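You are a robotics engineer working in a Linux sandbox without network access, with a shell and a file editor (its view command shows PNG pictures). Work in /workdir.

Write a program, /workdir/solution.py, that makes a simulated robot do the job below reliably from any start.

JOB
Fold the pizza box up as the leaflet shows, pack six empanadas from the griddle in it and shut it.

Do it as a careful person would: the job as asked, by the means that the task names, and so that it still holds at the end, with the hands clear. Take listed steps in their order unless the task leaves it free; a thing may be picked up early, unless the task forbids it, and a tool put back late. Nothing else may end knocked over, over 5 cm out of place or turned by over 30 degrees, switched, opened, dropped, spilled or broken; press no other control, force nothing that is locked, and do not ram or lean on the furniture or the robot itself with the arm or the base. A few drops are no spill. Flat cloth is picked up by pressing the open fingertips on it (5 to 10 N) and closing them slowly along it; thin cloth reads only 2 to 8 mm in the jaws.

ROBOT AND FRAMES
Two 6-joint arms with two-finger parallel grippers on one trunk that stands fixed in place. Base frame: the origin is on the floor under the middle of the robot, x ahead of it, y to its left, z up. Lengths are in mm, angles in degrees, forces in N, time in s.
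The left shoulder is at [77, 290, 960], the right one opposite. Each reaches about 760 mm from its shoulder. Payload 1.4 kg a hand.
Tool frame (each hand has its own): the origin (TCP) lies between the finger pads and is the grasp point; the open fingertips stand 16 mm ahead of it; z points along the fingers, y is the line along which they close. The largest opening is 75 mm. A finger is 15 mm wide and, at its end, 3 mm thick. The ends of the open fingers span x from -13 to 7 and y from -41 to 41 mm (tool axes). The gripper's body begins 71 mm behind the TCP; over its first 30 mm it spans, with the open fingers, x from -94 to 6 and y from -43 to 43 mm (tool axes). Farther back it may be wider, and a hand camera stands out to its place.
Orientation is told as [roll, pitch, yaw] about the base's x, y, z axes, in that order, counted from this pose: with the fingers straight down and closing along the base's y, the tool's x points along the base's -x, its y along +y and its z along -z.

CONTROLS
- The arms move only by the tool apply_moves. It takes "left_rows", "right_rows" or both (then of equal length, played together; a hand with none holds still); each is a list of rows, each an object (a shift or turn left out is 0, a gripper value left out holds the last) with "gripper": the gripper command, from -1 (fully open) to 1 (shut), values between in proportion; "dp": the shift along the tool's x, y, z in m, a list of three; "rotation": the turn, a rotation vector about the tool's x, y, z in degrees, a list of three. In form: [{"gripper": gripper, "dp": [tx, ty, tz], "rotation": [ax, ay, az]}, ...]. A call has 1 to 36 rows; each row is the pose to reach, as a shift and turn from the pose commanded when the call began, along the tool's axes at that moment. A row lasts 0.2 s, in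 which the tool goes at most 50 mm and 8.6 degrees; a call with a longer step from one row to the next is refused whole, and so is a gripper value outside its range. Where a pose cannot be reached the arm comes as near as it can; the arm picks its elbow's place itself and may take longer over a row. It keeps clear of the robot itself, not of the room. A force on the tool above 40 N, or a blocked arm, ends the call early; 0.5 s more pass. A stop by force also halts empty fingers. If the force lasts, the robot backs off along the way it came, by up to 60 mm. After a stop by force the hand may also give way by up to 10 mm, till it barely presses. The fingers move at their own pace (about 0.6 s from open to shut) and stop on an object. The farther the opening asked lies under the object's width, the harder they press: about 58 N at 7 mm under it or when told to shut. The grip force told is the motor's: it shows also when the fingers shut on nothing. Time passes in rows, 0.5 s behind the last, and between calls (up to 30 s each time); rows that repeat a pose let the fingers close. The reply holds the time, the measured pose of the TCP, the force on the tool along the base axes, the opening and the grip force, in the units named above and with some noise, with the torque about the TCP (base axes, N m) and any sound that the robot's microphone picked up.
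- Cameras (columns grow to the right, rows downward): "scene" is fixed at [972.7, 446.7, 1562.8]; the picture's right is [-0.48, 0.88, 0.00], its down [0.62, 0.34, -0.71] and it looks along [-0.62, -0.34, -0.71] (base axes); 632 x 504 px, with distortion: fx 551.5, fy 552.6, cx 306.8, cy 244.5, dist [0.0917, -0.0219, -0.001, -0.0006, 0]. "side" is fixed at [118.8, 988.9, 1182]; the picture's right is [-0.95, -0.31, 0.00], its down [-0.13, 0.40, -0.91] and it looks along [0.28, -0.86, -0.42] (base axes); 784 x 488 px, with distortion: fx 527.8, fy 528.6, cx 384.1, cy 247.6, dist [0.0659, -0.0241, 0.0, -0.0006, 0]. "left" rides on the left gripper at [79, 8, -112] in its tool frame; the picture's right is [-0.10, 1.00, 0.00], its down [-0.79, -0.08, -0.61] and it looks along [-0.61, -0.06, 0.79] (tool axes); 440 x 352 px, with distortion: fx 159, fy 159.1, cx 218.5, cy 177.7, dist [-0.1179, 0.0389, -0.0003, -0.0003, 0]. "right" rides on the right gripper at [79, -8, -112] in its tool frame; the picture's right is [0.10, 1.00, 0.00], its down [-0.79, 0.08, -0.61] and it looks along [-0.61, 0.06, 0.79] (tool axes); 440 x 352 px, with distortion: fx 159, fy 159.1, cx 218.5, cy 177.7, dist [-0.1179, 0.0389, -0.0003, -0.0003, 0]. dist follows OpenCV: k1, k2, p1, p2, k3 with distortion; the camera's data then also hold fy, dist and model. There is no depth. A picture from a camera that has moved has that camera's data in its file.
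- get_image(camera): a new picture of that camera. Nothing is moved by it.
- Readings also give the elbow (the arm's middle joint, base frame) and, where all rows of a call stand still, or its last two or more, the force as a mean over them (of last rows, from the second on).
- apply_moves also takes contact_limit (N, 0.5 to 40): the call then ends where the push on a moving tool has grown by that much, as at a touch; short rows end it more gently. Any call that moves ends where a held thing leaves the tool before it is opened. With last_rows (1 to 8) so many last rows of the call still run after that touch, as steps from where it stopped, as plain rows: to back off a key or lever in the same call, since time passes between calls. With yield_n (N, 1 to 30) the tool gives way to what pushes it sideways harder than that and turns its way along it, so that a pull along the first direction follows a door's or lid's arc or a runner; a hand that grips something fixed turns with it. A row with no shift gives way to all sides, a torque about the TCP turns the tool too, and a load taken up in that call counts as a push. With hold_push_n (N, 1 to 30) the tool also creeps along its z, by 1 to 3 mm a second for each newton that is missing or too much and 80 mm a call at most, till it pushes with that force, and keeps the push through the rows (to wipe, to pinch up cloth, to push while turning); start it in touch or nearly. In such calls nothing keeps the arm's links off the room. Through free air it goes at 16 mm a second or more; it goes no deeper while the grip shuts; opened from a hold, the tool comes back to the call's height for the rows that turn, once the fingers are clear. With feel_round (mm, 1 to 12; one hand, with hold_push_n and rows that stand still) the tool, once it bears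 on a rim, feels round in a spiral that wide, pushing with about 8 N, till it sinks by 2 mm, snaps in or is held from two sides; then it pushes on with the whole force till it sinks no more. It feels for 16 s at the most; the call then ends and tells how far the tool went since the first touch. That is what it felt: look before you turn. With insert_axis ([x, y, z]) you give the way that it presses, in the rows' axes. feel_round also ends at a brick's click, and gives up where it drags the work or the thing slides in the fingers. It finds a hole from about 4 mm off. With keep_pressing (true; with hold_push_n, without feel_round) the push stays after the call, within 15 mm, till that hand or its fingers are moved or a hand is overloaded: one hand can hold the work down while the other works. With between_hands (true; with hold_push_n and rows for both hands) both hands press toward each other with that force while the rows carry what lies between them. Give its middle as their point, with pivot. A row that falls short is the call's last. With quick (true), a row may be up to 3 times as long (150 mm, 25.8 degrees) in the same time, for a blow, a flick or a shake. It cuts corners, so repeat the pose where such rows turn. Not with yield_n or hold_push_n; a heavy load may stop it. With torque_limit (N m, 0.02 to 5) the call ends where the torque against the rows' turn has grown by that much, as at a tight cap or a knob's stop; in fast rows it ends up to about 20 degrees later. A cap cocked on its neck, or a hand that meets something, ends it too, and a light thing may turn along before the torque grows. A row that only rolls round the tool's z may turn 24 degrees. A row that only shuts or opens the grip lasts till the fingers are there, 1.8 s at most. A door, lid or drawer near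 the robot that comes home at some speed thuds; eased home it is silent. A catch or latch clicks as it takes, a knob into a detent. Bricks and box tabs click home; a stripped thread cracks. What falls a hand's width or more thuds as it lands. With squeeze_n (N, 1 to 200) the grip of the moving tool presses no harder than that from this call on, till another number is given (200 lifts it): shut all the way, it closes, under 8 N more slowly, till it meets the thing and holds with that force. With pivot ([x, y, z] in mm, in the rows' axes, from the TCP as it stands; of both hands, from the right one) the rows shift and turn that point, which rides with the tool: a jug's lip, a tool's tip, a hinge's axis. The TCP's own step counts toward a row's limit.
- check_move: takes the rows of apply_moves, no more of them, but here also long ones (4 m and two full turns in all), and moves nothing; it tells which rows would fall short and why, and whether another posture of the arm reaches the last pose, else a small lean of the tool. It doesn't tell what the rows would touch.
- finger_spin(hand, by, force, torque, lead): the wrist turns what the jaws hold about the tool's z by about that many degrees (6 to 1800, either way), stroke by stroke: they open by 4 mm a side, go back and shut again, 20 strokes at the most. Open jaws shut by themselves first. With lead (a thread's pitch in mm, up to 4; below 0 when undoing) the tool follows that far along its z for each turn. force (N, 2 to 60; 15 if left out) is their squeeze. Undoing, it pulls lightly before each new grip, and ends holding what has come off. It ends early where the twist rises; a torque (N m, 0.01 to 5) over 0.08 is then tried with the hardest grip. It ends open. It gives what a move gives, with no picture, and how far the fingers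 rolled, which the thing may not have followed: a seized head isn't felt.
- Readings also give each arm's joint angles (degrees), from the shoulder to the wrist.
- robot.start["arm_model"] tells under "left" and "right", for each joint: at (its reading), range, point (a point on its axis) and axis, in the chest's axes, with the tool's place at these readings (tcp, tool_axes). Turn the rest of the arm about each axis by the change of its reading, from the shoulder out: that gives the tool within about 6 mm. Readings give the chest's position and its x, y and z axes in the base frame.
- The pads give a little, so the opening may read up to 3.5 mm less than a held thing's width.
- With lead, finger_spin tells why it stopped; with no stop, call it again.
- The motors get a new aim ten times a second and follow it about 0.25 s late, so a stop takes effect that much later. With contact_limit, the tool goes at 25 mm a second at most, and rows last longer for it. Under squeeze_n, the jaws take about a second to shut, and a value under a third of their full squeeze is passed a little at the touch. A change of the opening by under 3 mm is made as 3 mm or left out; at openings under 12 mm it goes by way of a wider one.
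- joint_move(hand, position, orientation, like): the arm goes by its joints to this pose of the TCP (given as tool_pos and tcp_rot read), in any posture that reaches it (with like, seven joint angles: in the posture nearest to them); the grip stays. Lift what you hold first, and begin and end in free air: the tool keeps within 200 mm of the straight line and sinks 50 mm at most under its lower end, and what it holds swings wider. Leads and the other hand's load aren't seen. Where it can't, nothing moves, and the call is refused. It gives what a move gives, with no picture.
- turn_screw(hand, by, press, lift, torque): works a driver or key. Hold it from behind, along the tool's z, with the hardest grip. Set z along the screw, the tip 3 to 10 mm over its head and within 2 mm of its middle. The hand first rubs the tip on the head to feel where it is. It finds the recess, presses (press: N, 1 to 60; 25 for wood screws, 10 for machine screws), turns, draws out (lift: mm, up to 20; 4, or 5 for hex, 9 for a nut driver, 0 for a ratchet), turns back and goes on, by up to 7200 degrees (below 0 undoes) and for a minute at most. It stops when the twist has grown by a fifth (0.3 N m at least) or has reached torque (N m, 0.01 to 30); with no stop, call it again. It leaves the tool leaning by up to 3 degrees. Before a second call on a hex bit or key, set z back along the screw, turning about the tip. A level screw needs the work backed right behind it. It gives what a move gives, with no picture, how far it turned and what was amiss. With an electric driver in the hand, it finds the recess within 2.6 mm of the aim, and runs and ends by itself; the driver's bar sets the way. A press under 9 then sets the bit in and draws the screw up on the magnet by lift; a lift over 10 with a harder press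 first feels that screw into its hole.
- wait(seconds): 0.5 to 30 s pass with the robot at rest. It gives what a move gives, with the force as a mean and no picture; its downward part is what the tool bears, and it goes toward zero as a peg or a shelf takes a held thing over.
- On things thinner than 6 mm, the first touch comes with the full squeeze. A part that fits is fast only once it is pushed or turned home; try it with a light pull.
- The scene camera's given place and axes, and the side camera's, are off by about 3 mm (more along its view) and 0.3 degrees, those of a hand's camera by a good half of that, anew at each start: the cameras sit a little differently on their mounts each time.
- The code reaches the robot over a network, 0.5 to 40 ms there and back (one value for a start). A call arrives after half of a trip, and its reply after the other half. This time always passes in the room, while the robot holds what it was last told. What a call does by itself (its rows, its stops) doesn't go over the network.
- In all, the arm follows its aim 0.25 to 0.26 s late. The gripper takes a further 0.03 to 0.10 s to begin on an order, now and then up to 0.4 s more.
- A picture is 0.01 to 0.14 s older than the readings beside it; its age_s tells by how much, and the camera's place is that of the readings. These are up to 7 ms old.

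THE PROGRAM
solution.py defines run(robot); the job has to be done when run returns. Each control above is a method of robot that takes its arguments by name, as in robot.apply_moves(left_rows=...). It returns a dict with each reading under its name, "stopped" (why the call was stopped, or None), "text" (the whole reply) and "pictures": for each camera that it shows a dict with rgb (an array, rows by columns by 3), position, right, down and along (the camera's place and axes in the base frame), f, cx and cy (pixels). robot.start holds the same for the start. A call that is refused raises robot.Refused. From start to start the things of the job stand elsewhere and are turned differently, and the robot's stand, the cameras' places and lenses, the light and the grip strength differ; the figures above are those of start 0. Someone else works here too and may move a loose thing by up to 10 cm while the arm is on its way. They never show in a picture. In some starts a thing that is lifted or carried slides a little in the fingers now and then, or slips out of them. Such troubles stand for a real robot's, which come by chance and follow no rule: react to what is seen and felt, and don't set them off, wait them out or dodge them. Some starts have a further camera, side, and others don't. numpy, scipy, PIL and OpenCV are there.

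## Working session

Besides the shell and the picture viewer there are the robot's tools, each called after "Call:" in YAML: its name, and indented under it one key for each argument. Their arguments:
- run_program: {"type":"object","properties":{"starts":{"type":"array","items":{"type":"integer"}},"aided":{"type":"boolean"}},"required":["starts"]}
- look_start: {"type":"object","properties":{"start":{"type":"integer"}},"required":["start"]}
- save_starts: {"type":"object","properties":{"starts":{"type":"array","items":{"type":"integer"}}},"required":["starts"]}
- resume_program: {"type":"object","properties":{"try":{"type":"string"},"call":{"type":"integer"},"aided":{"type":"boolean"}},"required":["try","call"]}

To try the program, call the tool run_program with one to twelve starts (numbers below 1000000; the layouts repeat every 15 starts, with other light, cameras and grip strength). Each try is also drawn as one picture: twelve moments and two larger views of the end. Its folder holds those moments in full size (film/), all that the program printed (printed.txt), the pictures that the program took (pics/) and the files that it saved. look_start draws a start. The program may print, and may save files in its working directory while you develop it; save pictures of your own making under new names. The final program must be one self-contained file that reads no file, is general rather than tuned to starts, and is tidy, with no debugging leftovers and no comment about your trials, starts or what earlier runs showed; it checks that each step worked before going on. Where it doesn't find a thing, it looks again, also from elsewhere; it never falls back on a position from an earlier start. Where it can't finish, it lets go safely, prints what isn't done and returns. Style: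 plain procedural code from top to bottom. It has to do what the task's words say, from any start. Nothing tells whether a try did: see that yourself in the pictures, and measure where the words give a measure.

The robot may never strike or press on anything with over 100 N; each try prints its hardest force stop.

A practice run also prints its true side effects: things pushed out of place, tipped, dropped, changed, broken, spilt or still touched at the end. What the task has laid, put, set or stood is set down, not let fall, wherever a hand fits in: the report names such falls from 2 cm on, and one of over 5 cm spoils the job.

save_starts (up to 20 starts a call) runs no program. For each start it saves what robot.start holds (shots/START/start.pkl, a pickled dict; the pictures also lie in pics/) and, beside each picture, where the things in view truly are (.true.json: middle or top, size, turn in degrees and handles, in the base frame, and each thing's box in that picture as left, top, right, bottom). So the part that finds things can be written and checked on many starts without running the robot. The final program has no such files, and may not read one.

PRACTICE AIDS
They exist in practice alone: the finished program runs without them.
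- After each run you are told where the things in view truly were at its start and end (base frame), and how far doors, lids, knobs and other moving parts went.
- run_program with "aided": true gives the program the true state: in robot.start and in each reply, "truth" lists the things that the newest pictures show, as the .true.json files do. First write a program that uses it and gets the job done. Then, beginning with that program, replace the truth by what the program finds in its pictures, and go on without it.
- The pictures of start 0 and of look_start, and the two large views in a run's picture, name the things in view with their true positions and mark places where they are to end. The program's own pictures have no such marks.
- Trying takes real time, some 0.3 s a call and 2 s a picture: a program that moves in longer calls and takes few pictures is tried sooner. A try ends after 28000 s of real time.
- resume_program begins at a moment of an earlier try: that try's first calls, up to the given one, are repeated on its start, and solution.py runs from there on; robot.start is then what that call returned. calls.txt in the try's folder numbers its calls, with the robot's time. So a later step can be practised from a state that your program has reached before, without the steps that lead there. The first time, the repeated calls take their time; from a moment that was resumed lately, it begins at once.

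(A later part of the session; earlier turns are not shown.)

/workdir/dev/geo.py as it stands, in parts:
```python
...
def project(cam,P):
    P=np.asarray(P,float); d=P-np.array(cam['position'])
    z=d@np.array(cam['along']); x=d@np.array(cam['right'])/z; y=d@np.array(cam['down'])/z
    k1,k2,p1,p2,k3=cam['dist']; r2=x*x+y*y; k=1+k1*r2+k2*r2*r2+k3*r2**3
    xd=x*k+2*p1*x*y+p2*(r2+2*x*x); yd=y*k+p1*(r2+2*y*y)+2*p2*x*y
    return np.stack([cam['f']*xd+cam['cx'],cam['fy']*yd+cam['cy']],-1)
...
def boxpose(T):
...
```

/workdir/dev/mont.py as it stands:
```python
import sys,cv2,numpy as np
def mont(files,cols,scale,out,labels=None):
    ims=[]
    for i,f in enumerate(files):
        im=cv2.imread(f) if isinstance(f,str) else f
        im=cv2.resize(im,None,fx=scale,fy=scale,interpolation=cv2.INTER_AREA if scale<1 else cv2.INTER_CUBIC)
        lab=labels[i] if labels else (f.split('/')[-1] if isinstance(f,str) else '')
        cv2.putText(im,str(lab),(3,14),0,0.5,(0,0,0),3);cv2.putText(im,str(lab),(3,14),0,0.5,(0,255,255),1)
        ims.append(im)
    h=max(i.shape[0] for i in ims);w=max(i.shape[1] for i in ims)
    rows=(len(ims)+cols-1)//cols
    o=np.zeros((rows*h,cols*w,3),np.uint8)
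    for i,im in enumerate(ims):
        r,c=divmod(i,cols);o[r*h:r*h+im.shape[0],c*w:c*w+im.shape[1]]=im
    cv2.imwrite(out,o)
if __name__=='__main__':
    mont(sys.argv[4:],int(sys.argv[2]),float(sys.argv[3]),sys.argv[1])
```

View /workdir/dev/out/a.png

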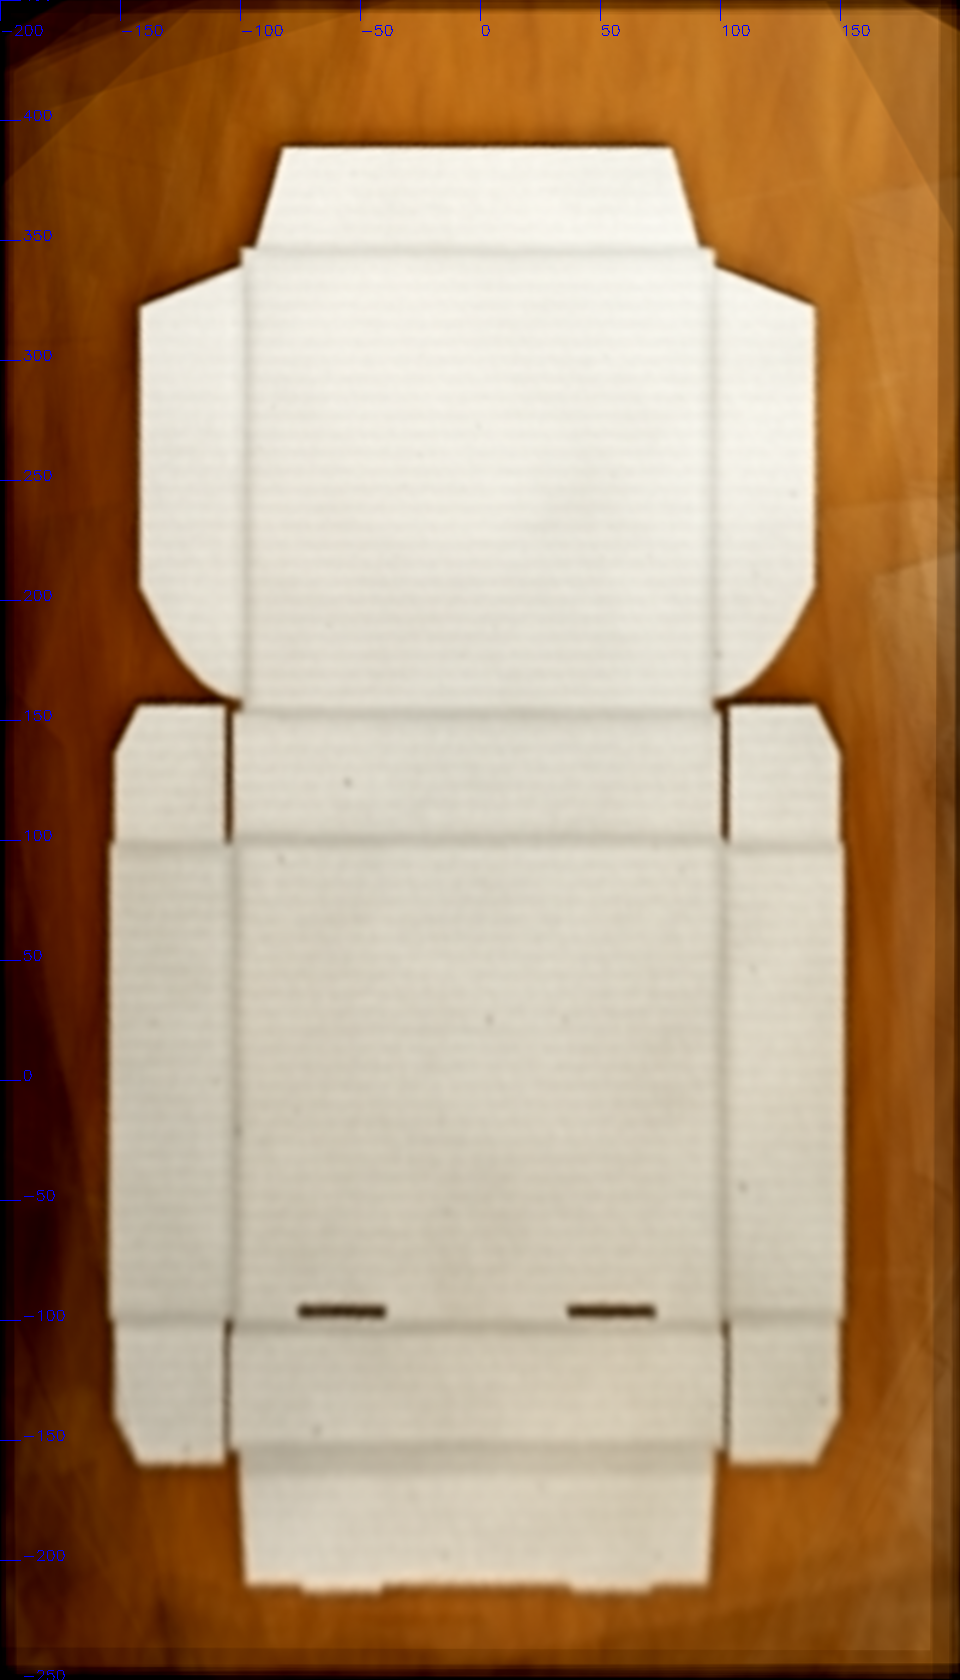

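```bash
cd /workdir
python3 - <<'E'
import pickle,numpy as np
np.set_printoptions(precision=2,suppress=True,linewidth=200)
for i in [0,1,2,6]:
    d=pickle.load(open(f'shots/{i}/start.pkl','rb'))
    for h in ('left','right'):
        m=d['arm_model'][h]; P=np.array(m['point']);A=np.array(m['axis']);T=np.array(m['tool_axes']);tcp=np.array(m['tcp'])
        # wrist centre
        t=np.linalg.lstsq(np.c_[A[5],-A[6]],P[6]-P[5],rcond=None)[0]; W=P[5]+t[0]*A[5]
        up=P[3]-P[1]; fo=P[4]-P[3]; wr=W-P[4]
        rad=np.cross(A[1],[0,0,1])
        ang=lambda v: np.degrees(np.arctan2(v@rad,v[2]))
        print(h,m['at'],'L',np.array([np.linalg.norm(x) for x in (up,fo,wr)]),'W in tool',T@(W-tcp),'ang',np.array([ang(up),ang(fo),ang(wr)]),'az',np.degrees(np.arctan2(rad[1],rad[0])).round(2),(P[1]-P[0])@rad,(W-P[0])@A[1], np.array(d[h+'_tool_pos'])-tcp-np.array(d['chest position']))
        c=d['pictures'][h]
        from scipy.spatial.transform import Rotation as Rot
        R=Rot.from_euler('xyz',d[h+'_tcp_rot'],degrees=True).as_matrix()@np.diag([-1.,1,-1])
        print('    cam',(c['position']-d[h+'_tool_pos'])@R,*[np.round(c[k]@R,4).tolist() for k in('right','down','along')],c['f'],c['cx'],c['cy'],c['dist'].tolist())
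E
```

```text
left [31.36, 16.22, 0.0, 92.2, 71.43, 89.77, 31.19] L [263.99 252.24  74.  ] W in tool [ -44.     -0.03 -166.3 ] ang [ 16.21  94.66 179.82] az -31.35 20.014519999999983 -0.08562000000000279 [0.2 0.2 0.1]
    cam [  79.23    8.03 -112.84] [-0.0966, 0.9953, -0.0012] [-0.7865, -0.0771, -0.6128] [-0.61, -0.0583, 0.7903] 159.0 218.5 177.7 [-0.1179, 0.0389, -0.0003, -0.0003, 0.0]
right [-38.38, 4.02, 0.0, 101.34, 74.16, 90.71, -38.32] L [264.05 252.25  74.03] W in tool [ -44.05    0.01 -166.24] ang [  4.02  91.61 179.55] az -38.37 20.00671999999999 0.020691867969369466 [0.  0.4 0.1]
    cam [  78.88   -8.   -111.76] [0.0984, 0.9951, -0.0001] [-0.7861, 0.0777, -0.6133] [-0.6103, 0.0605, 0.7899] 159.0 218.5 177.7 [-0.1179, 0.0389, -0.0003, -0.0003, 0.0]
left [49.49, 27.62, 0.0, 76.22, 75.92, 90.18, 49.25] L [264.   252.15  73.97] W in tool [ -44.01   -0.04 -166.31] ang [ 27.63  90.07 179.69] az -49.49 19.999839999999992 -0.034440000000007576 [ 0. -0.  0.]
    cam [  79.34    7.93 -112.13] [-0.0985, 0.9952, -0.0006] [-0.7867, -0.0782, -0.6123] [-0.6094, -0.0598, 0.7906] 159.0 218.5 177.7 [-0.1179, 0.0389, -0.0003, -0.0003, 0.0]
right [-55.38, 21.84, 0.0, 84.54, 73.16, 90.61, -55.18] L [264.07 252.16  73.92] W in tool [ -43.99    0.02 -166.38] ang [ 21.85  92.64 179.5 ] az -55.38 19.971899999999984 0.02742999999995079 [-0.1 -0.3 -0.1]
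    cam [  78.87   -7.24 -111.65] [0.0971, 0.9953, 0.0009] [-0.7871, 0.0772, -0.6119] [-0.6091, 0.0587, 0.7909] 159.0 218.5 177.7 [-0.1179, 0.0389, -0.0003, -0.0003, 0.0]
left [49.8, 28.23, 0.0, 75.29, 75.73, 89.82, 49.56] L [264.01 252.19  74.02] W in tool [ -44.07   -0.01 -166.33] ang [ 28.23  89.75 179.2 ] az -49.8 20.013090000000012 -0.028513691995996706 [-0.1  0.1  0.2]
    cam [  79.34    7.75 -112.62] [-0.0991, 0.995, -0.0006] [-0.7866, -0.0787, -0.6126] [-0.6096, -0.0602, 0.7904] 159.0 218.5 177.7 [-0.1179, 0.0389, -0.0003, -0.0003, 0.0]
right [-7.15, 14.44, 0.0, 94.5, 70.91, 90.27, -7.53] L [264.06 252.18  74.  ] W in tool [ -43.96    0.   -166.32] ang [ 14.45  95.19 179.82] az -7.15 19.956559999999996 -0.033459999999990796 [0.  0.2 0.2]
    cam [  78.86   -7.73 -111.6 ] [0.0963, 0.9953, -0.0006] [-0.7872, 0.0758, -0.6121] [-0.6092, 0.0594, 0.7909] 159.0 218.5 177.7 [-0.1179, 0.0389, -0.0003, -0.0003, 0.0]
left [33.81, 20.58, 0.0, 86.53, 73.46, 89.79, 33.59] L [264.04 252.21  74.01] W in tool [ -44.01   -0.06 -166.25] ang [  20.57   93.36 -179.48] az -33.81 20.02573999999999 -0.054982516617667905 [ 0.3 -0.2  0. ]
    cam [  79.41    7.82 -112.86] [-0.0978, 0.9952, -0.0027] [-0.7862, -0.079, -0.613] [-0.6102, -0.0578, 0.7902] 159.0 218.5 177.7 [-0.1179, 0.0389, -0.0003, -0.0003, 0.0]
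right [13.14, 9.12, 0.0, 91.6, 79.17, 89.73, 13.09] L [264.03 252.25  73.98] W in tool [ -44.     -0.07 -166.29] ang [  9.11  86.98 179.88] az 13.14 20.035140000000006 -0.05219999999998994 [ 0.1 -0.1 -0.1]
    cam [  78.91   -7.58 -111.34] [0.0966, 0.9953, -0.0014] [-0.786, 0.0754, -0.6137] [-0.6106, 0.0603, 0.7895] 159.0 218.5 177.7 [-0.1179, 0.0389, -0.0003, -0.0003, 0.0]
```

```bash
cd /workdir; cat > dev/base.py <<'E'
import numpy as np, pickle
from scipy.spatial.transform import Rotation as Rot
np.set_printoptions(precision=1,suppress=True,linewidth=200)
R0=np.diag([-1.,1,-1])
def rpy2R(r): return Rot.from_euler('xyz',r,degrees=True).as_matrix()@R0
def R2rpy(R): return Rot.from_matrix(R@R0.T).as_euler('xyz',degrees=True)
def rx(a): a=np.radians(a);c,s=np.cos(a),np.sin(a);return np.array([[1,0,0],[0,c,-s],[0,s,c]])
def ry(a): a=np.radians(a);c,s=np.cos(a),np.sin(a);return np.array([[c,0,s],[0,1,0],[-s,0,c]])
def rz(a): a=np.radians(a);c,s=np.cos(a),np.sin(a);return np.array([[c,-s,0],[s,c,0],[0,0,1]])
SG={'left':-1,'right':1}
LO=np.array([-148,-88,2,-88,2,-118.]);HI=np.array([173,118,175,88,178,118.])
def fk(h,q,full=False):
    m=SG[h]; A=rz(m*q[0]); sh=np.array([60,-300*m,960.])+A@[20,0,0]
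    el=sh+A@ry(q[1])@[0,0,264]; wr=el+A@ry(q[1]+q[2]-13.75)@[0,0,252.2]
    B=A@ry(q[1]+q[2]+q[3]); W=wr+B@[0,0,74]
    R=B@rx(m*(q[4]-90))@rz(m*q[5]); p=W+R@[44,0,166.3]
    return (p,R,sh,el,wr,W,A,B) if full else (p,R)
def ik(h,p,R):
    m=SG[h]; W=p-R@[44,0,166.3]; d=W-[60,-300*m,960.]
    az=np.degrees(np.arctan2(d[1],d[0])); L=rz(-az)@R
    z=L[:,2]; b=-np.degrees(np.arcsin(np.clip(z[1],-1,1))); a=np.degrees(np.arctan2(z[0],z[2]))%360
    M=(ry(a)@rx(b)).T@L; c=np.degrees(np.arctan2(M[1,0],M[0,0]))
    r=np.hypot(d[0],d[1])-20-74*np.sin(np.radians(a)); zz=d[2]-74*np.cos(np.radians(a))
    D=np.hypot(r,zz); ce=(D*D-264**2-252.2**2)/(2*264*252.2)
    if ce>1: return None
    e=np.arccos(max(ce,-1)); q2=np.degrees(np.arctan2(r,zz)-np.arctan2(252.2*np.sin(e),264+252.2*np.cos(e)))
    q3=np.degrees(e)+13.75
    return np.array([m*az,q2,q3,a-q2-q3,90+m*b,m*c])
def margin(h,p,R):
    q=ik(h,np.array(p,float),R)
    if q is None: return -99
    return min((q-LO).min(),(HI-q).min(),q[2]-25)
def joints(r,h): return np.array(r[h+'_joint angles'])[[0,1,3,4,5,6]]
def pose(r,h): return np.array(r[h+'_tool_pos']),rpy2R(r[h+'_tcp_rot'])
cmd={};S={}
def init(robot):
    S['robot']=robot; S['r']=robot.start; S['log']=[]
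    for h in('left','right'): cmd[h]=pose(robot.start,h)
def rows_for(h,way,step,turn):
    p0,Ra=cmd[h]; out=[]; pa,Rl=p0,Ra
    for w in way:
        p,R=np.array(w[0],float),w[1]; g=w[2] if len(w)>2 else None
        rv=Rot.from_matrix(Rl.T@R).as_rotvec()
        n=int(max(1,np.ceil(np.linalg.norm(p-pa)/step),np.ceil(np.degrees(np.linalg.norm(rv))/turn)))
        for i in range(1,n+1):
            out.append((pa+(p-pa)*i/n,Rl@Rot.from_rotvec(rv*i/n).as_matrix(),g))
        pa,Rl=p,R
    return out
def play(ways,step=30,turn=7,quiet=False,**kw):
    seq={h:rows_for(h,w,step,turn) for h,w in ways.items()}
    n=max(len(s) for s in seq.values())
    for s in seq.values(): s+= [s[-1]]*(n-len(s))
    for k in range(0,n,36):
        arg={}
        for h,s in seq.items():
            p0,Ra=cmd[h]; rows=[]
            for p,R,g in s[k:k+36]:
                row=dict(dp=(Ra.T@(p-p0)/1000).tolist(),rotation=Rot.from_matrix(Ra.T@R).as_rotvec(degrees=True).tolist())
                if g is not None: row['gripper']=float(g)
                rows.append(row)
            arg[h+'_rows']=rows; cmd[h]=s[k:k+36][-1][:2]
        r=S['r']=S['robot'].apply_moves(**arg,**kw)
        if r['stopped']:
            print('STOPPED',r['stopped'])
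            for h in seq: cmd[h]=pose(r,h)
            break
    if not quiet:
        for h in seq:
            p,R=pose(r,h)
            print(h[0],'cmd',cmd[h][0],'err',p-cmd[h][0],np.degrees(Rot.from_matrix(R@cmd[h][1].T).as_rotvec()),'F',r[h+'_wrist_force'],'w',r[h+'_gripper_width'],r[h+'_grasp_force'],[l for l in r['text'].split('\n') if 'sound' in l or 'hear' in l])
    return r
def go(h,p,R,g=None,**kw): return play({h:[(p,R,g)]},**kw)
def snap(c,tag=''):
    r=S['robot'].get_image(camera=c)
    S['log'].append(dict(tag=tag,cam=c,pic=r['pictures'][c],r={k:v for k,v in S['r'].items() if k!='pictures'},truth=r.get('truth'),cmd=dict(cmd)))
    return r['pictures'][c]
def save(): pickle.dump(S['log'],open('log.pkl','wb'))
E
cat > solution.py <<'E'
import sys; sys.path.insert(0,'/workdir/dev')
from base import *
def run(robot):
    init(robot)
    s=robot.start
    for h in('left','right'):
        q=joints(s,h); print(fk(h,q)[0],s[h+'_tool_pos'],ik(h,*pose(s,h)),q)
    b=[t for t in s['truth'] if t['name']=='pizza box'][0]; c=np.array(b['centre'])
    rng=np.random.default_rng(int(c[0]))
    for h in('left','right'):
        home=cmd[h]
        if h=='right': go('left',[330,420,980],rpy2R([0,0,0]))
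        k=0
        while k<22:
            p=c+[rng.uniform(-60,70),rng.uniform(-160,200 if h=='left' else 40),0]; p[2]=rng.uniform(800,930)
            R=rpy2R([rng.uniform(-35,35),rng.uniform(-30,20),rng.uniform(-80,80)])
            if margin(h,p,R)<5 or p[0]<300: continue
            if (p+R@[79,0,-112])[0]<260 or (p+R@[-94,0,-100])[0]>540: continue
            if min(margin(h,a,b) for a,b,_ in rows_for(h,[(p,R)],30,7))<1: continue
            go(h,p,R); S['r']=robot.wait(seconds=0.5); snap(h,'cal'); k+=1
        go(h,*home)
    # finger shape
    go('right',[380,-40,900],rpy2R([0,0,90]))
    Rr=rz(90)@ry(-50)@R0
    go('right',[380,0,900],Rr,g=1)
    for yaw in(0,-45,-90):
        go('left',[380,130,820],rpy2R([0,0,yaw]),g=-1); S['r']=robot.wait(seconds=0.5); snap('right','shape'); snap('side','shape')
    go('left',[380,130,820],rpy2R([0,0,-90]),g=1); S['r']=robot.wait(seconds=1); snap('right','shape'); snap('side','shape')
    save()
E
```

```text
(no output)
```

Call:
run_program:
  starts: [6]
  aided: true

```text
start 6: the program ran to its end; ended at 188 s after 153 calls; force stops 0; side effects: none; picture: runs/003_start6/film.png
truly, at the start (base frame, mm): pizza box middle [408.0, 156.0, 741.0], turned 8.0 degrees; empanada middle [358.0, -203.0, 757.0], turned -6.0 degrees; pizza box inside top [408.0, 158.0, 743.0], turned 8.0 degrees; empanada middle [460.0, -205.0, 757.0], turned 5.0 degrees; empanada middle [359.0, -125.0, 757.0], turned 3.0 degrees; empanada middle [563.0, -207.0, 757.0], turned -3.0 degrees; empanada middle [462.0, -127.0, 757.0], turned -4.0 degrees; empanada middle [565.0, -129.0, 757.0], turned 4.0 degrees; pizza box left side middle [283.0, 138.0, 741.0], turned to 0.0 degrees (shut 90.0, open 0.0);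 pizza box left front ear middle [301.0, 12.0, 741.0], turned to -0.0 degrees (shut 90.0, open 0.0); pizza box front wall middle [427.0, 30.0, 741.0], turned to -0.0 degrees (shut 90.0, open 0.0); pizza box wall top middle [431.0, 2.0, 741.0], turned to -0.0 degrees (shut 90.0, open 0.0); pizza box inner wall middle [435.0, -27.0, 741.0], turned to 0.0 degrees (shut 90.0, open 0.0); pizza box left back ear middle [265.0, 263.0, 741.0], turned to 0.0 degrees (shut 90.0, open 0.0); pizza box back wall middle [390.0, 282.0, 741.0], turned to -0.0 degrees (shut 90.0, open 0.0); griddle middle [461.0, -168.0, 745.0], turned -91.0 degrees
truly, at the end (base frame, mm): pizza box middle [408.0, 156.0, 741.0], turned 8.0 degrees; empanada middle [358.0, -203.0, 757.0], turned -6.0 degrees; pizza box inside top [408.0, 158.0, 743.0], turned 8.0 degrees; empanada middle [460.0, -205.0, 757.0], turned 5.0 degrees; empanada middle [359.0, -125.0, 757.0], turned 3.0 degrees; empanada middle [563.0, -207.0, 757.0], turned -3.0 degrees; empanada middle [462.0, -127.0, 757.0], turned -4.0 degrees; empanada middle [565.0, -129.0, 757.0], turned 4.0 degrees; pizza box left side middle [283.0, 138.0, 741.0], turned to 0.0 degrees (shut 90.0, open 0.0); pizza box front wall middle [427.0, 30.0, 741.0], turned to -0.0 degrees (shut 90.0, open 0.0); pizza box wall top middle [431.0, 2.0, 741.0], turned to -0.0 degrees (shut 90.0, open 0.0); pizza box left front ear middle [301.0, 12.0, 741.0], turned to -0.0 degrees (shut 90.0, open 0.0); pizza box inner wall middle [435.0, -27.0, 741.0], turned to 0.0 degrees (shut 90.0, open 0.0); pizza box back wall middle [390.0, 282.0, 741.0], turned to -0.0 degrees (shut 90.0, open 0.0); pizza box right side middle [534.0, 174.0, 741.0], turned to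 0.0 degrees (shut 90.0, open 0.0); pizza box left back ear middle [265.0, 263.0, 741.0], turned to 0.0 degrees (shut 90.0, open 0.0)
truly, parts that move: pizza box left side turns from 90 (shut) to 0 (open) degrees: 0 at the start, 0 to 0 on the way, 0 at the end; pizza box left front ear turns from 90 (shut) to 0 (open) degrees: -0 at the start, -0 to -0 on the way, -0 at the end; pizza box front wall turns from 90 (shut) to 0 (open) degrees: -0 at the start, -0 to -0 on the way, -0 at the end; pizza box wall top turns from 90 (shut) to 0 (open) degrees: -0 at the start, -0 to -0 on the way, -0 at the end; pizza box inner wall turns from 90 (shut) to 0 (open) degrees: 0 at the start, 0 to 0 on the way, 0 at the end; pizza box left back ear turns from 90 (shut) to 0 (open) degrees: 0 at the start, 0 to 0 on the way, 0 at the end; pizza box back wall turns from 90 (shut) to 0 (open) degrees: -0 at the start, -0 to -0 on the way, -0 at the end; pizza box right front ear turns from 90 (shut) to 0 (open) degrees: -0 at the start, -0 to -0 on the way, -0 at the end

r cmd [422.8   4.4 855.4] err [-0.8  0.2  2.1] [ 0.1 -0.4 -0.2] F [1.8, 1.7, -0.9] w 75.0 0.1 []
r cmd [428.5 112.3 837.2] err [-0.5 -1.7 -1.7] [ 0.3  0.2 -0.1] F [-8.8, -7.9, -0.4] w 75.0 0.0 []
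r cmd [381.5  34.5 824.8] err [ 0.9 -0.6 -1.6] [-0.   0.7 -0.3] F [-0.4, 0.8, -1.6] w 75.0 0.1 []
r cmd [446.5  69.1 880.5] err [1.5 0.4 2.7] [-0.1 -0.3 -0.6] F [-9.9, -8.3, -1.8] w 75.0 0.1 []
r cmd [356.9  98.8 846.6] err [-0.8 -1.1 -2.7] [-0.2  0.2  0.2] F [4.0, 3.0, 0.1] w 75.0 0.1 []
r cmd [364.4 141.1 863.6] err [ 1.8 -1.3  0.7] [ 0.3 -0.3 -0. ] F [-6.7, -9.0, -0.4] w 75.0 0.1 []
r cmd [352.6 107.5 833.3] err [ 1.3 -1.8  1.9] [ 0.2 -0.1 -0.5] F [-0.8, -0.6, 0.2] w 75.0 0.1 []
r cmd [387.9 148.2 845.3] err [ 1.4 -0.6 -2.5] [-0.2  0.1  0.3] F [2.6, 1.6, 1.5] w 75.0 0.0 []
r cmd [469.7 147.  882.3] err [0.8 1.2 1.6] [-0.2 -0.4 -0.4] F [-11.5, -10.1, -1.0] w 75.0 0.0 []
r cmd [430.1  61.3 901.3] err [0.1 2.6 3.4] [ 0.2 -0.5 -0.3] F [11.8, 6.9, 1.3] w 75.0 0.1 []
r cmd [438.3   1.1 807.6] err [2.7 0.3 3.1] [ 0.4 -0.4  0. ] F [-9.2, -7.9, 0.0] w 75.0 0.0 []
r cmd [453.6 187.  823.2] err [ 0.4 -1.3  2.5] [0.2 0.1 0.1] F [6.9, 7.4, -0.3] w 75.0 0.1 []
r cmd [397.8  84.4 803.2] err [2.7 1.2 3.3] [ 0.7 -0.3 -0.3] F [8.4, 9.3, -0.6] w 75.0 0.0 []
r cmd [419.1  17.4 912.3] err [-0.   1.9 -3.7] [-0.  -0.  -0.1] F [-0.5, -0.1, -1.3] w 75.0 0.1 []
r cmd [393.3  59.1 861.6] err [-0.2  0.9 -2.3] [-0.6 -0.1  0.4] F [-3.5, -2.8, -0.2] w 75.0 0.1 []
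r cmd [433.5  28.5 881.4] err [-2.3  3.  -0.6] [0.2 0.2 0. ] F [-9.8, -7.3, -2.2] w 75.0 0.0 []
r cmd [357.9 120.4 923. ] err [ 1.  -2.8 -5.2] [-0.8  0.6 -0.6] F [4.5, 4.4, -0.8] w 75.0 0.0 []
r cmd [468.5  75.5 842.6] err [-4.2  1.8  2.7] [-0.1  0.2  0.7] F [-7.4, -5.8, 0.0] w 75.0 0.0 []
r cmd [396.4 127.8 837.6] err [ 1.9 -0.   1.9] [ 0.3  0.  -0.3] F [-2.3, -3.4, 1.0] w 75.0 0.1 []
r cmd [ 321.8 -227.8  993.7] err [ 0.2  1.  -2.5] [-0.3  0.3  0. ] F [-6.1, -1.0, -4.9] w 75.0 0.0 []
r cmd [380. -40. 900.] err [-1.4 -2.   0.4] [-0.1  0.1 -0.6] F [0.5, 2.6, 0.9] w 75.0 0.0 []
r cmd [380.   0. 900.] err [ 0.5  0.2 -2. ] [-0.4 -0.2 -0. ] F [3.5, 1.9, -0.2] w 0.0 44.2 []
l cmd [380. 130. 820.] err [-2.4  1.5  0.7] [-0.2  0.4  0.1] F [-4.6, 2.8, -0.9] w 75.0 0.0 []
l cmd [380. 130. 820.] err [1.2 0.7 0.2] [-0.  -0.   0.5] F [2.0, -0.5, 0.6] w 75.0 0.0 []
l cmd [380. 130. 820.] err [-0.4  1.5 -0.6] [0.3 0.2 0.7] F [2.8, -1.8, -0.1] w 75.0 0.1 []
l cmd [380. 130. 820.] err [-0.1  0.6 -0.8] [0.3 0.1 0.3] F [1.2, 0.1, -0.4] w 0.0 44.6 []
```

```bash
cd /workdir; head -3 runs/003_start6/printed.txt; python3 - <<'E'
import sys; sys.path.insert(0,'dev')
import pickle
from mont import *
L=pickle.load(open('runs/003_start6/log.pkl','rb'))
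ims=[l['pic']['rgb'][...,::-1] for l in L if l['tag']=='shape' and l['cam']=='right']
mont([i[:260,60:400] for i in ims],2,2.2,'dev/out/a.png')
E
```

```text
[316.6  98.2 952.6] [316.8, 98.0, 952.7] [33.8 20.6 86.4 73.5 89.8 33.6] [33.8 20.6 86.5 73.5 89.8 33.6]
[ 321.6 -228.   993.8] [321.8, -227.8, 993.7] [13.1  9.2 91.5 79.2 89.7 13. ] [13.1  9.1 91.6 79.2 89.7 13.1]
l cmd [425.9  73.  827.4] err [ 2.6 -0.9  1.8] [ 0.1 -0.2 -0.1] F [1.6, -1.1, 2.8] w 75.0 0.0 []
```

View /workdir/dev/out/a.png

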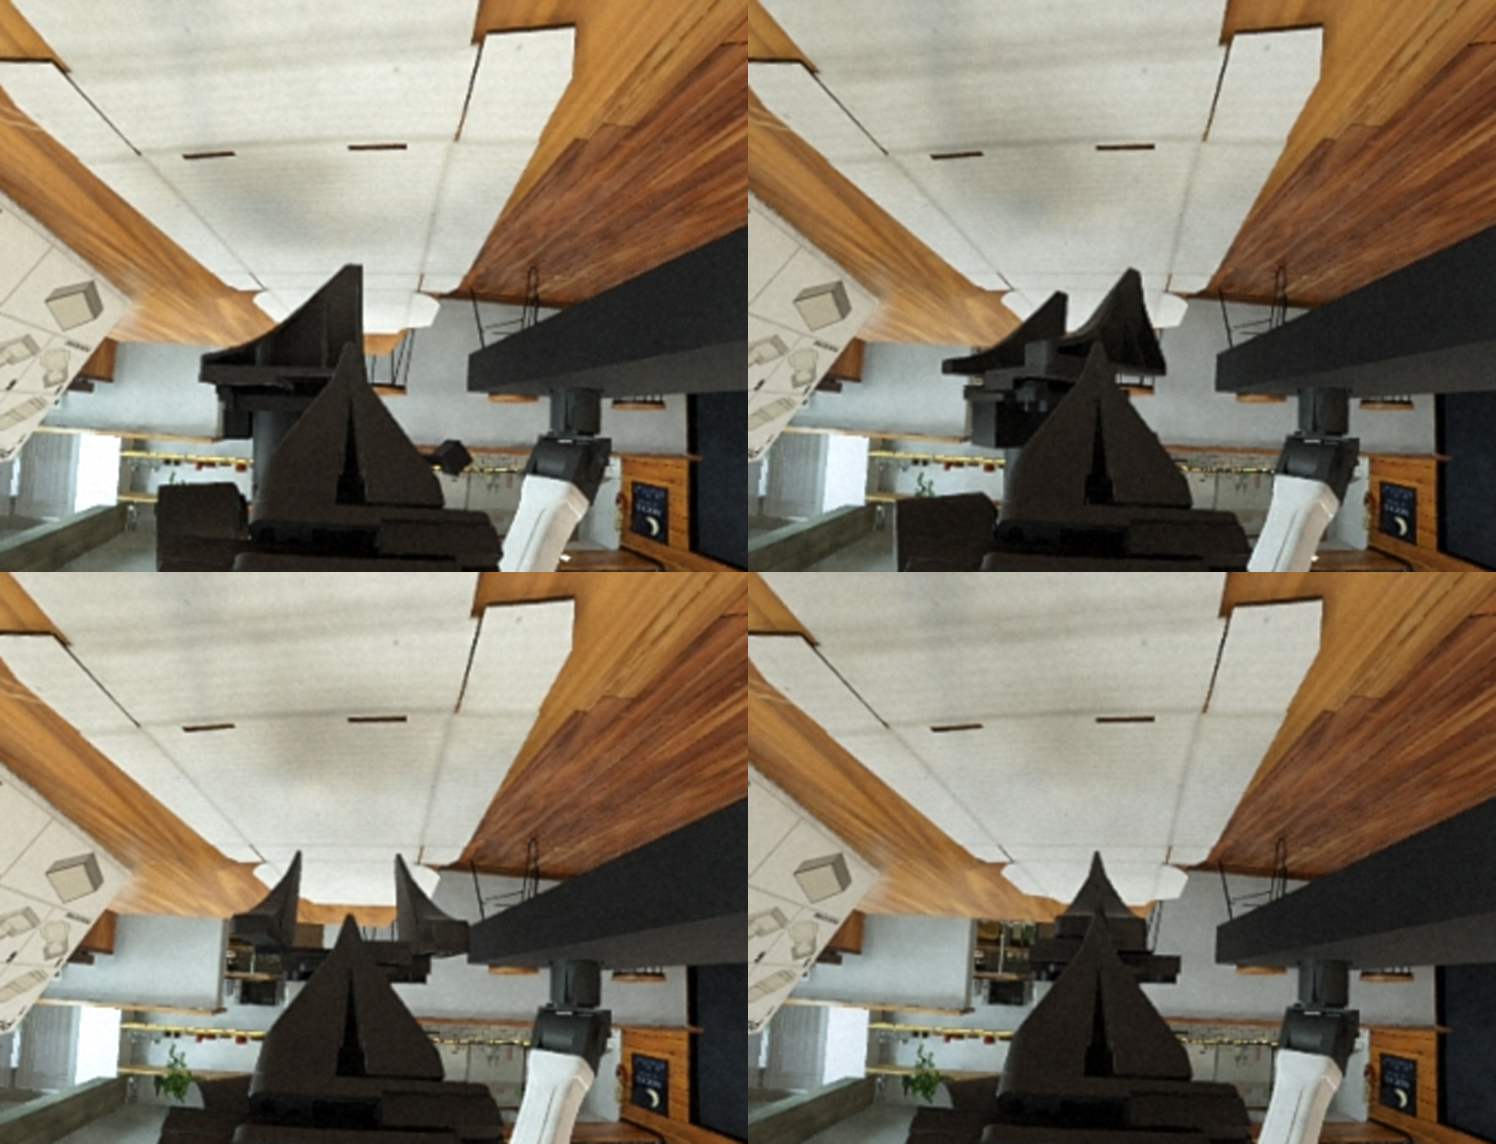

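```bash
cd /workdir; cat > dev/pnp.py <<'E'
import numpy as np,cv2,pickle,sys
from base import *
from geo import project,boxpose
from scipy.optimize import least_squares
HALF=[(0,390.3),(81,390.3),(92,348),(98.5,348),(98.5,341),(141,324),(141,207),(133,190),(125,178),(114,166),(104,159.5),(104.5,158.5),(141.5,158.5),(151.5,138),(151.5,99),(153.3,98),(153.3,-98),(151.5,-99),(151.5,-138),(141.5,-158.5),(104.5,-158.5),(101.5,-153),(99.5,-154),(96.5,-209.5),(73,-209.5),(72,-212.5),(40,-212.5),(39,-209.5),(0,-209.5)]
POLY=np.array(HALF+[(-u,v) for u,v in HALF[-2:0:-1]],float)
def samples(step=5):
    P=[];N=[];I=[]
    for i,(a,b) in enumerate(zip(POLY,np.roll(POLY,-1,0))):
        L=np.linalg.norm(b-a)
        if L<12: continue
        t=(b-a)/L
        for s in np.linspace(3,L-3,int(L/step)): P.append(a+t*s);N.append([-t[1],t[0]]);I.append(i)
    return np.array(P),np.array(N),np.array(I)
SP,SN,SI=samples()
def camRT(c): return np.array(c['position']),np.c_[c['right'],c['down'],c['along']]
def withRT(c,p,R): d=dict(c);d.update(position=p,right=R[:,0],down=R[:,1],along=R[:,2]);return d
def fit(cam,c,yaw,ranges=(25,18,10,6,4,3,3),dbg=None):
    Rb=rz(np.degrees(yaw)); P=np.c_[SP,0*SI+0.]@Rb.T+[c[0],c[1],743]; Q=P+np.c_[SN,0*SI]@Rb.T; T=P+np.c_[SN[:,1],-SN[:,0],0*SI]@Rb.T
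    im=cam['rgb'].astype(np.float32); p,R=camRT(cam); U,_,Vt=np.linalg.svd(R);R=U@Vt
    p0,Rs=p,R
    for rg in ranges:
        cc=withRT(cam,p,R); a=project(cc,P); t=project(cc,T)-a; t/=np.linalg.norm(t,axis=1)[:,None]; n=np.c_[-t[:,1],t[:,0]]; n*=np.sign(((project(cc,Q)-a)*n).sum(1))[:,None]
        s=np.arange(-rg-4,rg+4.01,0.5); g=(a[:,None]+n[:,None]*s[None,:,None]).astype(np.float32)
        pr=cv2.remap(im,g[...,0],g[...,1],cv2.INTER_LINEAR)
        B=pr[...,2]; wood=(pr[...,0]-B)/(pr[...,0]+10)
        gr=B[:,6:-10]-B[:,10:-6]
        ok=(wood[:,16:]>0.33)&(wood[:,:-16]<0.28)&(B[:,:-16]>70)
        sc=np.where(ok,gr,0); k=sc.argmax(1); i=np.arange(len(k)); v=(sc[i,k]>15)&(k>0)&(k<sc.shape[1]-1)&((P-p)@R[:,2]>20)&(a>2).all(1)&(a<np.array(im.shape[1::-1])-3).all(1)
        k=np.clip(k,1,sc.shape[1]-2); den=gr[i,k-1]-2*gr[i,k]+gr[i,k+1]
        off=s[8:-8][k]+0.5*np.clip(0.5*(gr[i,k-1]-gr[i,k+1])/np.where(abs(den)<1e-6,1,den),-1,1)
        m=(a+n*off[:,None])[v]; nn=n[v]
        def res(x):
            c2=withRT(cam,p0+x[:3],Rot.from_rotvec(x[3:6]/100).as_matrix()@Rs)
            return np.r_[((project(c2,P[v])-m)*nn).sum(1)+x[6],x[:3]/20*rg/6,x[3:6]/10*rg/6,x[6]*3]
        x0=np.r_[p-p0,Rot.from_matrix(R@Rs.T).as_rotvec()*100,0]
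        o=least_squares(res,x0,loss='cauchy',f_scale=max(0.4,rg/8)); p=p0+o.x[:3];R=Rot.from_rotvec(o.x[3:6]/100).as_matrix()@Rs
    e=o.fun[:-7]; cov=np.linalg.inv(o.jac.T@o.jac)*0.3**2
    if dbg is not None:
        d=cv2.resize(cam['rgb'][...,::-1],None,fx=2,fy=2); 
        for q in project(withRT(cam,p,R),P[(P-p)@R[:,2]>20]): cv2.circle(d,tuple(np.clip(q*2+1,-9,2000).astype(int)),1,(0,0,255),-1)
        for q in m: cv2.circle(d,tuple((q*2+1).astype(int)),1,(255,0,0),-1)
        dbg.append(d)
    return p,R,v.sum(),np.median(abs(e)),cov,o.x[6],(SI[v],e)
def handpose(l,p,R):
    pc,Rc=camRT(l['pic']); pt,Rt=pose(l['r'],l['cam']); U,_,Vt=np.linalg.svd(Rc);Rc=U@Vt
    D=R@Rc.T; return p+D@(pt-pc),D@Rt
if __name__=='__main__':
    L=pickle.load(open(sys.argv[1]+'/log.pkl','rb')); out=[];dbg=[]
    c,yaw=boxpose([t for l in L for t in l['truth']])
    for l in L:
        if l['tag']!='cal': continue
        h=l['cam'];p,R,n,e,cov,b,_=fit(l['pic'],c,yaw,dbg=dbg); pt,Rt=pose(l['r'],h); ph,Rh=handpose(l,p,R)
        q=joints(l['r'],h); qt=ik(h,ph,Rh)
        print(h[0],n,'%.2f %.2f'%(e,b),np.sqrt(np.diag(cov))[:3].max().round(1),'dp',ph-pt,'dr',np.degrees(Rot.from_matrix(Rh@Rt.T).as_rotvec()),'q',q.round(0),'dq',qt-q if qt is not None else None)
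        out.append(dict(h=h,q=q,pt=pt,Rt=Rt,ph=ph,Rh=Rh,n=n,e=e,cov=cov,cmd=l['cmd'][h],F=l['r'][h+'_wrist_force']))
    pickle.dump(out,open(sys.argv[1]+'/cal.pkl','wb'))
    from mont import mont
    mont(dbg[::4],4,0.5,'/workdir/dev/out/a.png')
E
cd dev; python3 pnp.py ../runs/003_start6
```

```text
l 106 0.09 -0.05 2.1 dp [-3.9 -0.4  8.2] dr [-1.3 -1.9 -1.5] q [ 21.  26. 117.   5.  75.  55.] dq [-0.1 -2.1  2.3 -2.1 -1.3 -1.2]
l 262 0.08 -0.03 0.5 dp [-1.  -4.5  1.8] dr [-1.7 -2.1 -0.5] q [28. 32. 80. 66. 90. 86.] dq [ 0.4 -2.2  3.2 -3.7 -0.5 -0.1]
l 138 0.09 -0.55 0.7 dp [-3.1  0.5  6.9] dr [ 0.2 -2.8 -0.9] q [ -8.  22. 120.   9.  71. -61.] dq [-0.4 -2.6  3.4 -3.3 -0.9 -1. ]
l 163 0.08 -0.09 0.8 dp [-1.  -0.6  4.7] dr [-1.3 -2.3 -0.6] q [21. 30. 92. 41. 62. 66.] dq [-0.  -1.8  2.3 -2.8 -0.5 -0.5]
l 249 0.10 -0.29 0.3 dp [-3.8 -5.9 -5.7] dr [-2.3 -1.5 -0. ] q [ 41.  42.  84.  69. 122.  58.] dq [ 0.7 -1.8  3.4 -4.1 -0.9  0.6]
l 131 0.09 -0.08 0.9 dp [-1.8  2.3  7.1] dr [ 0.  -2.9 -1.2] q [-10.   6. 143.  -2.  76.  34.] dq [-1.2 -2.4  2.1 -2.2 -1.8 -1.6]
l 110 0.14 -0.72 1.3 dp [ 0.6 -2.  -4. ] dr [-1.4 -2.8 -0. ] q [ 11.  32.  91.  72.  82. -52.] dq [-0.1 -2.3  3.6 -4.3 -0.8 -0.4]
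l 211 0.11 -0.00 0.4 dp [-1.7 -0.1  5.2] dr [-1.  -2.9 -0.5] q [  9.  14. 132.  22.  71.  85.] dq [-0.2 -2.5  2.7 -3.1 -0.6 -0.6]
l 126 0.08 -0.56 0.9 dp [-2.2 -1.6 -1.6] dr [-1.4 -2.3 -0.5] q [ 10.  34.  79.  62. 108.  -8.] dq [-0.1 -3.   4.7 -4.4 -1.  -0.4]
l 164 0.08 -0.00 0.5 dp [-2.1 -0.9  2.8] dr [-1.  -3.  -0.3] q [ 11.  14. 117.  40.  67. -28.] dq [ 0.  -3.1  3.2 -3.1 -0.5 -0.3]
l 140 0.07 -0.44 0.8 dp [-0.9  2.   2.5] dr [ 0.1 -3.  -0.7] q [-18.  36.  98.  37.  60.   1.] dq [-0.7 -2.   2.8 -3.1 -1.  -1.3]
l 199 0.07 0.03 0.9 dp [-1.2 -3.2  1.8] dr [-1.6 -2.2 -0.5] q [27. 43. 67. 67. 74. 66.] dq [ 0.3 -2.5  3.9 -4.1 -0.4 -0.2]
l 229 0.10 -0.07 0.3 dp [-2.4 -5.5  0.8] dr [-1.8 -1.6 -0.4] q [ 33.  22. 111.  44. 110.  81.] dq [ 0.7 -1.7  2.3 -2.8 -0.5  0.4]
l 104 0.06 0.00 1.2 dp [-2.3 -3.5 -2.6] dr [-1.6 -3.3 -0.2] q [ 18.  47.  84.  63.  59. -40.] dq [ 0.3 -3.1  5.3 -5.8 -0.6  0.2]
l 102 0.08 -0.75 0.9 dp [-0.4 -2.9 -4.1] dr [-1.2 -2.9 -0.4] q [  7.  38.  90.  67.  88. -70.] dq [ 0.2 -2.5  4.2 -4.7 -0.7 -0.4]
l 222 0.09 -0.53 0.6 dp [-1.8 -4.  -5.1] dr [-2.  -2.2 -0.1] q [ 23.  34.  81.  77. 105.  -2.] dq [ 0.2 -2.4  3.9 -4.2 -1.  -0.1]
l 203 0.08 -0.12 0.6 dp [-0.1 -3.9 -2.5] dr [-1.9 -2.2  0. ] q [ 26.  47.  65.  81. 115. 104.] dq [ 0.2 -2.7  4.7 -4.8 -0.8 -0. ]
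l 173 0.07 -0.02 0.6 dp [-6.  -6.1 -3. ] dr [-2.  -0.7 -0.4] q [ 51.  47.  66.  68. 122.  31.] dq [ 0.8 -1.8  3.3 -3.3 -0.7  0.4]
l 125 0.08 0.03 0.8 dp [-5.3 -4.7  2.4] dr [-1.8 -2.5 -0.7] q [ 32.  27.  95.  43.  75. -37.] dq [ 0.9 -3.   4.4 -4.5 -0.   0.3]
l 211 0.08 -0.20 0.6 dp [-2.1 -4.9  1.8] dr [-1.7 -2.  -0.6] q [ 24.   6. 110.  60. 110.  98.] dq [ 0.6 -2.3  2.3 -2.5 -0.7  0.2]
l 195 0.09 -0.61 0.4 dp [-1.3 -2.5 -5.2] dr [-1.9 -2.6 -0.1] q [ 16.  44.  82.  69. 102.   9.] dq [-0.  -2.7  4.6 -5.  -1.  -0.3]
l 168 0.10 -0.32 0.6 dp [-1.5 -3.7 -1.9] dr [-1.6 -2.8 -0.6] q [ 11.  39.  76.  72. 118.  69.] dq [ 0.2 -3.4  5.3 -5.2 -1.  -0.6]
r 198 0.09 0.02 0.6 dp [ 0.9 -2.7  0.9] dr [-1.5 -0.4 -1.8] q [41. 55. 47. 73. 92. 26.] dq [ 0.   0.7 -1.5  1.6  1.5  1.8]
r 104 0.10 0.12 0.9 dp [ 2.3 -3.4 -0.8] dr [-2.1 -0.7 -1.4] q [ 37.  63.  48.  73.  88. 107.] dq [ 0.2  0.6 -1.3  1.3  2.1  1.8]
r 175 0.05 -0.04 0.8 dp [ 0.2 -1.3  0. ] dr [-1.6  0.7 -1.8] q [33. 42. 73. 45. 75. 51.] dq [ 0.3  0.6 -1.5  2.   1.6  1.7]
r 300 0.09 -0.11 0.3 dp [ 0.2 -1.5 -0. ] dr [-2.1  0.4 -1.4] q [28. 58. 53. 68. 61. 30.] dq [ 0.2  0.2 -0.8  1.2  1.7  1.8]
r 144 0.10 -0.17 0.6 dp [ 3.8 -3.3 -2.7] dr [-2.2  0.5 -1.9] q [39. 66. 41. 63. 73. 79.] dq [-0.1  2.  -4.   3.3  1.7  1.7]
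r 158 0.09 0.01 0.4 dp [ 0.2 -4.8 -0.7] dr [-0.9  0.4 -2. ] q [ 42.  30. 110.   7.  90.  50.] dq [-0.1 -0.3  0.1  1.1  1.4  1.4]
r 224 0.09 0.03 0.5 dp [-0.9 -4.6 -1.5] dr [-1.3  0.3 -1.8] q [41. 56. 44. 59. 79. -6.] dq [-0.  -0.2  0.5  0.5  1.4  1.4]
r 171 0.07 -0.06 0.5 dp [ 2.3 -3.8 -1.9] dr [-1.8  0.2 -2. ] q [45. 39. 89. 32. 80. 79.] dq [ 0.1  0.2 -0.6  1.6  1.7  1.6]
r 157 0.08 -0.16 0.7 dp [ 2.2 -4.4 -3. ] dr [-1.5 -0.3 -1.9] q [ 52.  40.  82.  36.  94. 110.] dq [ 0.2  0.2 -0.3  1.2  1.9  1.6]
r 233 0.09 -0.03 0.2 dp [ 0.4 -5.5 -2.2] dr [-1.3 -0.2 -1.9] q [53. 47. 72. 40. 92. 20.] dq [-0.  -0.   0.4  0.6  1.4  1.4]
r 135 0.07 -0.06 1.0 dp [ 1.6 -3.1 -2.8] dr [-1.1  0.2 -2. ] q [ 53.  42.  86.  19. 101.  79.] dq [ 0.2  0.5 -0.9  1.7  1.6  1.6]
r 123 0.07 -0.21 0.9 dp [ 0.3 -1.  -3.1] dr [-1.4  0.8 -1.9] q [41. 58. 48. 42. 81. 66.] dq [ 0.3  1.1 -2.   2.3  1.6  1.5]
r 252 0.09 0.05 0.4 dp [-1.5 -3.  -0.8] dr [-1.8  0.6 -1.6] q [35. 60. 35. 70. 62.  4.] dq [ 0.2 -0.1 -0.1  0.9  1.4  1.5]
r 102 0.09 0.03 1.2 dp [ 1.  -3.2  1.4] dr [-1.1 -0.2 -1.8] q [ 39.  51.  70.  48. 102.  46.] dq [ 0.   0.3 -1.1  1.7  1.3  1.6]
r 99 0.06 -0.03 1.7 dp [ 3.3 -0.6 -4.4] dr [-1.7 -0.  -2.6] q [ 51.  63.  50.  39. 105.  99.] dq [ 0.4  2.9 -5.4  4.4  2.2  2.2]
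r 124 0.10 -0.04 0.8 dp [ 1.8 -2.5 -0.6] dr [-1.2 -0.4 -2. ] q [ 51.  66.  41.  65. 107.  44.] dq [-0.1  1.7 -3.2  2.7  1.3  2. ]
r 153 0.08 -0.00 2.0 dp [0.5 0.3 2.1] dr [-1.1  0.3 -1.7] q [ 43.  43.  62.  60. 103.  35.] dq [ 0.2  1.7 -3.7  3.3  1.1  1.8]
r 158 0.07 -0.03 0.6 dp [ 1.2 -1.3 -0.3] dr [-1.9  0.2 -1.8] q [40. 44. 74. 50. 83. 78.] dq [ 0.3  0.7 -1.8  2.2  1.8  1.8]
r 146 0.06 -0.03 0.7 dp [ 0.8 -0.4  1.2] dr [-1.4  0.4 -1.8] q [38. 44. 67. 54. 91. 59.] dq [ 0.3  1.2 -2.7  2.8  1.4  1.8]
r 254 0.09 -0.04 0.4 dp [-0.  -4.6 -3. ] dr [-1.5  0.4 -2. ] q [48. 37. 75. 38. 76. 27.] dq [ 0.  -0.1  0.2  0.8  1.7  1.5]
r 138 0.07 -0.07 1.0 dp [-1.1 -1.  -0.7] dr [-1.   0.8 -1.8] q [40. 44. 81. 21. 91. 50.] dq [ 0.3  0.4 -1.1  2.   1.4  1.5]
r 181 0.09 -0.14 0.3 dp [-0.2 -4.9 -3.6] dr [-0.7 -0.2 -1.6] q [ 58.  52.  65.  35. 110.  -6.] dq [0.  0.2 0.5 0.2 1.2 1.2]
```

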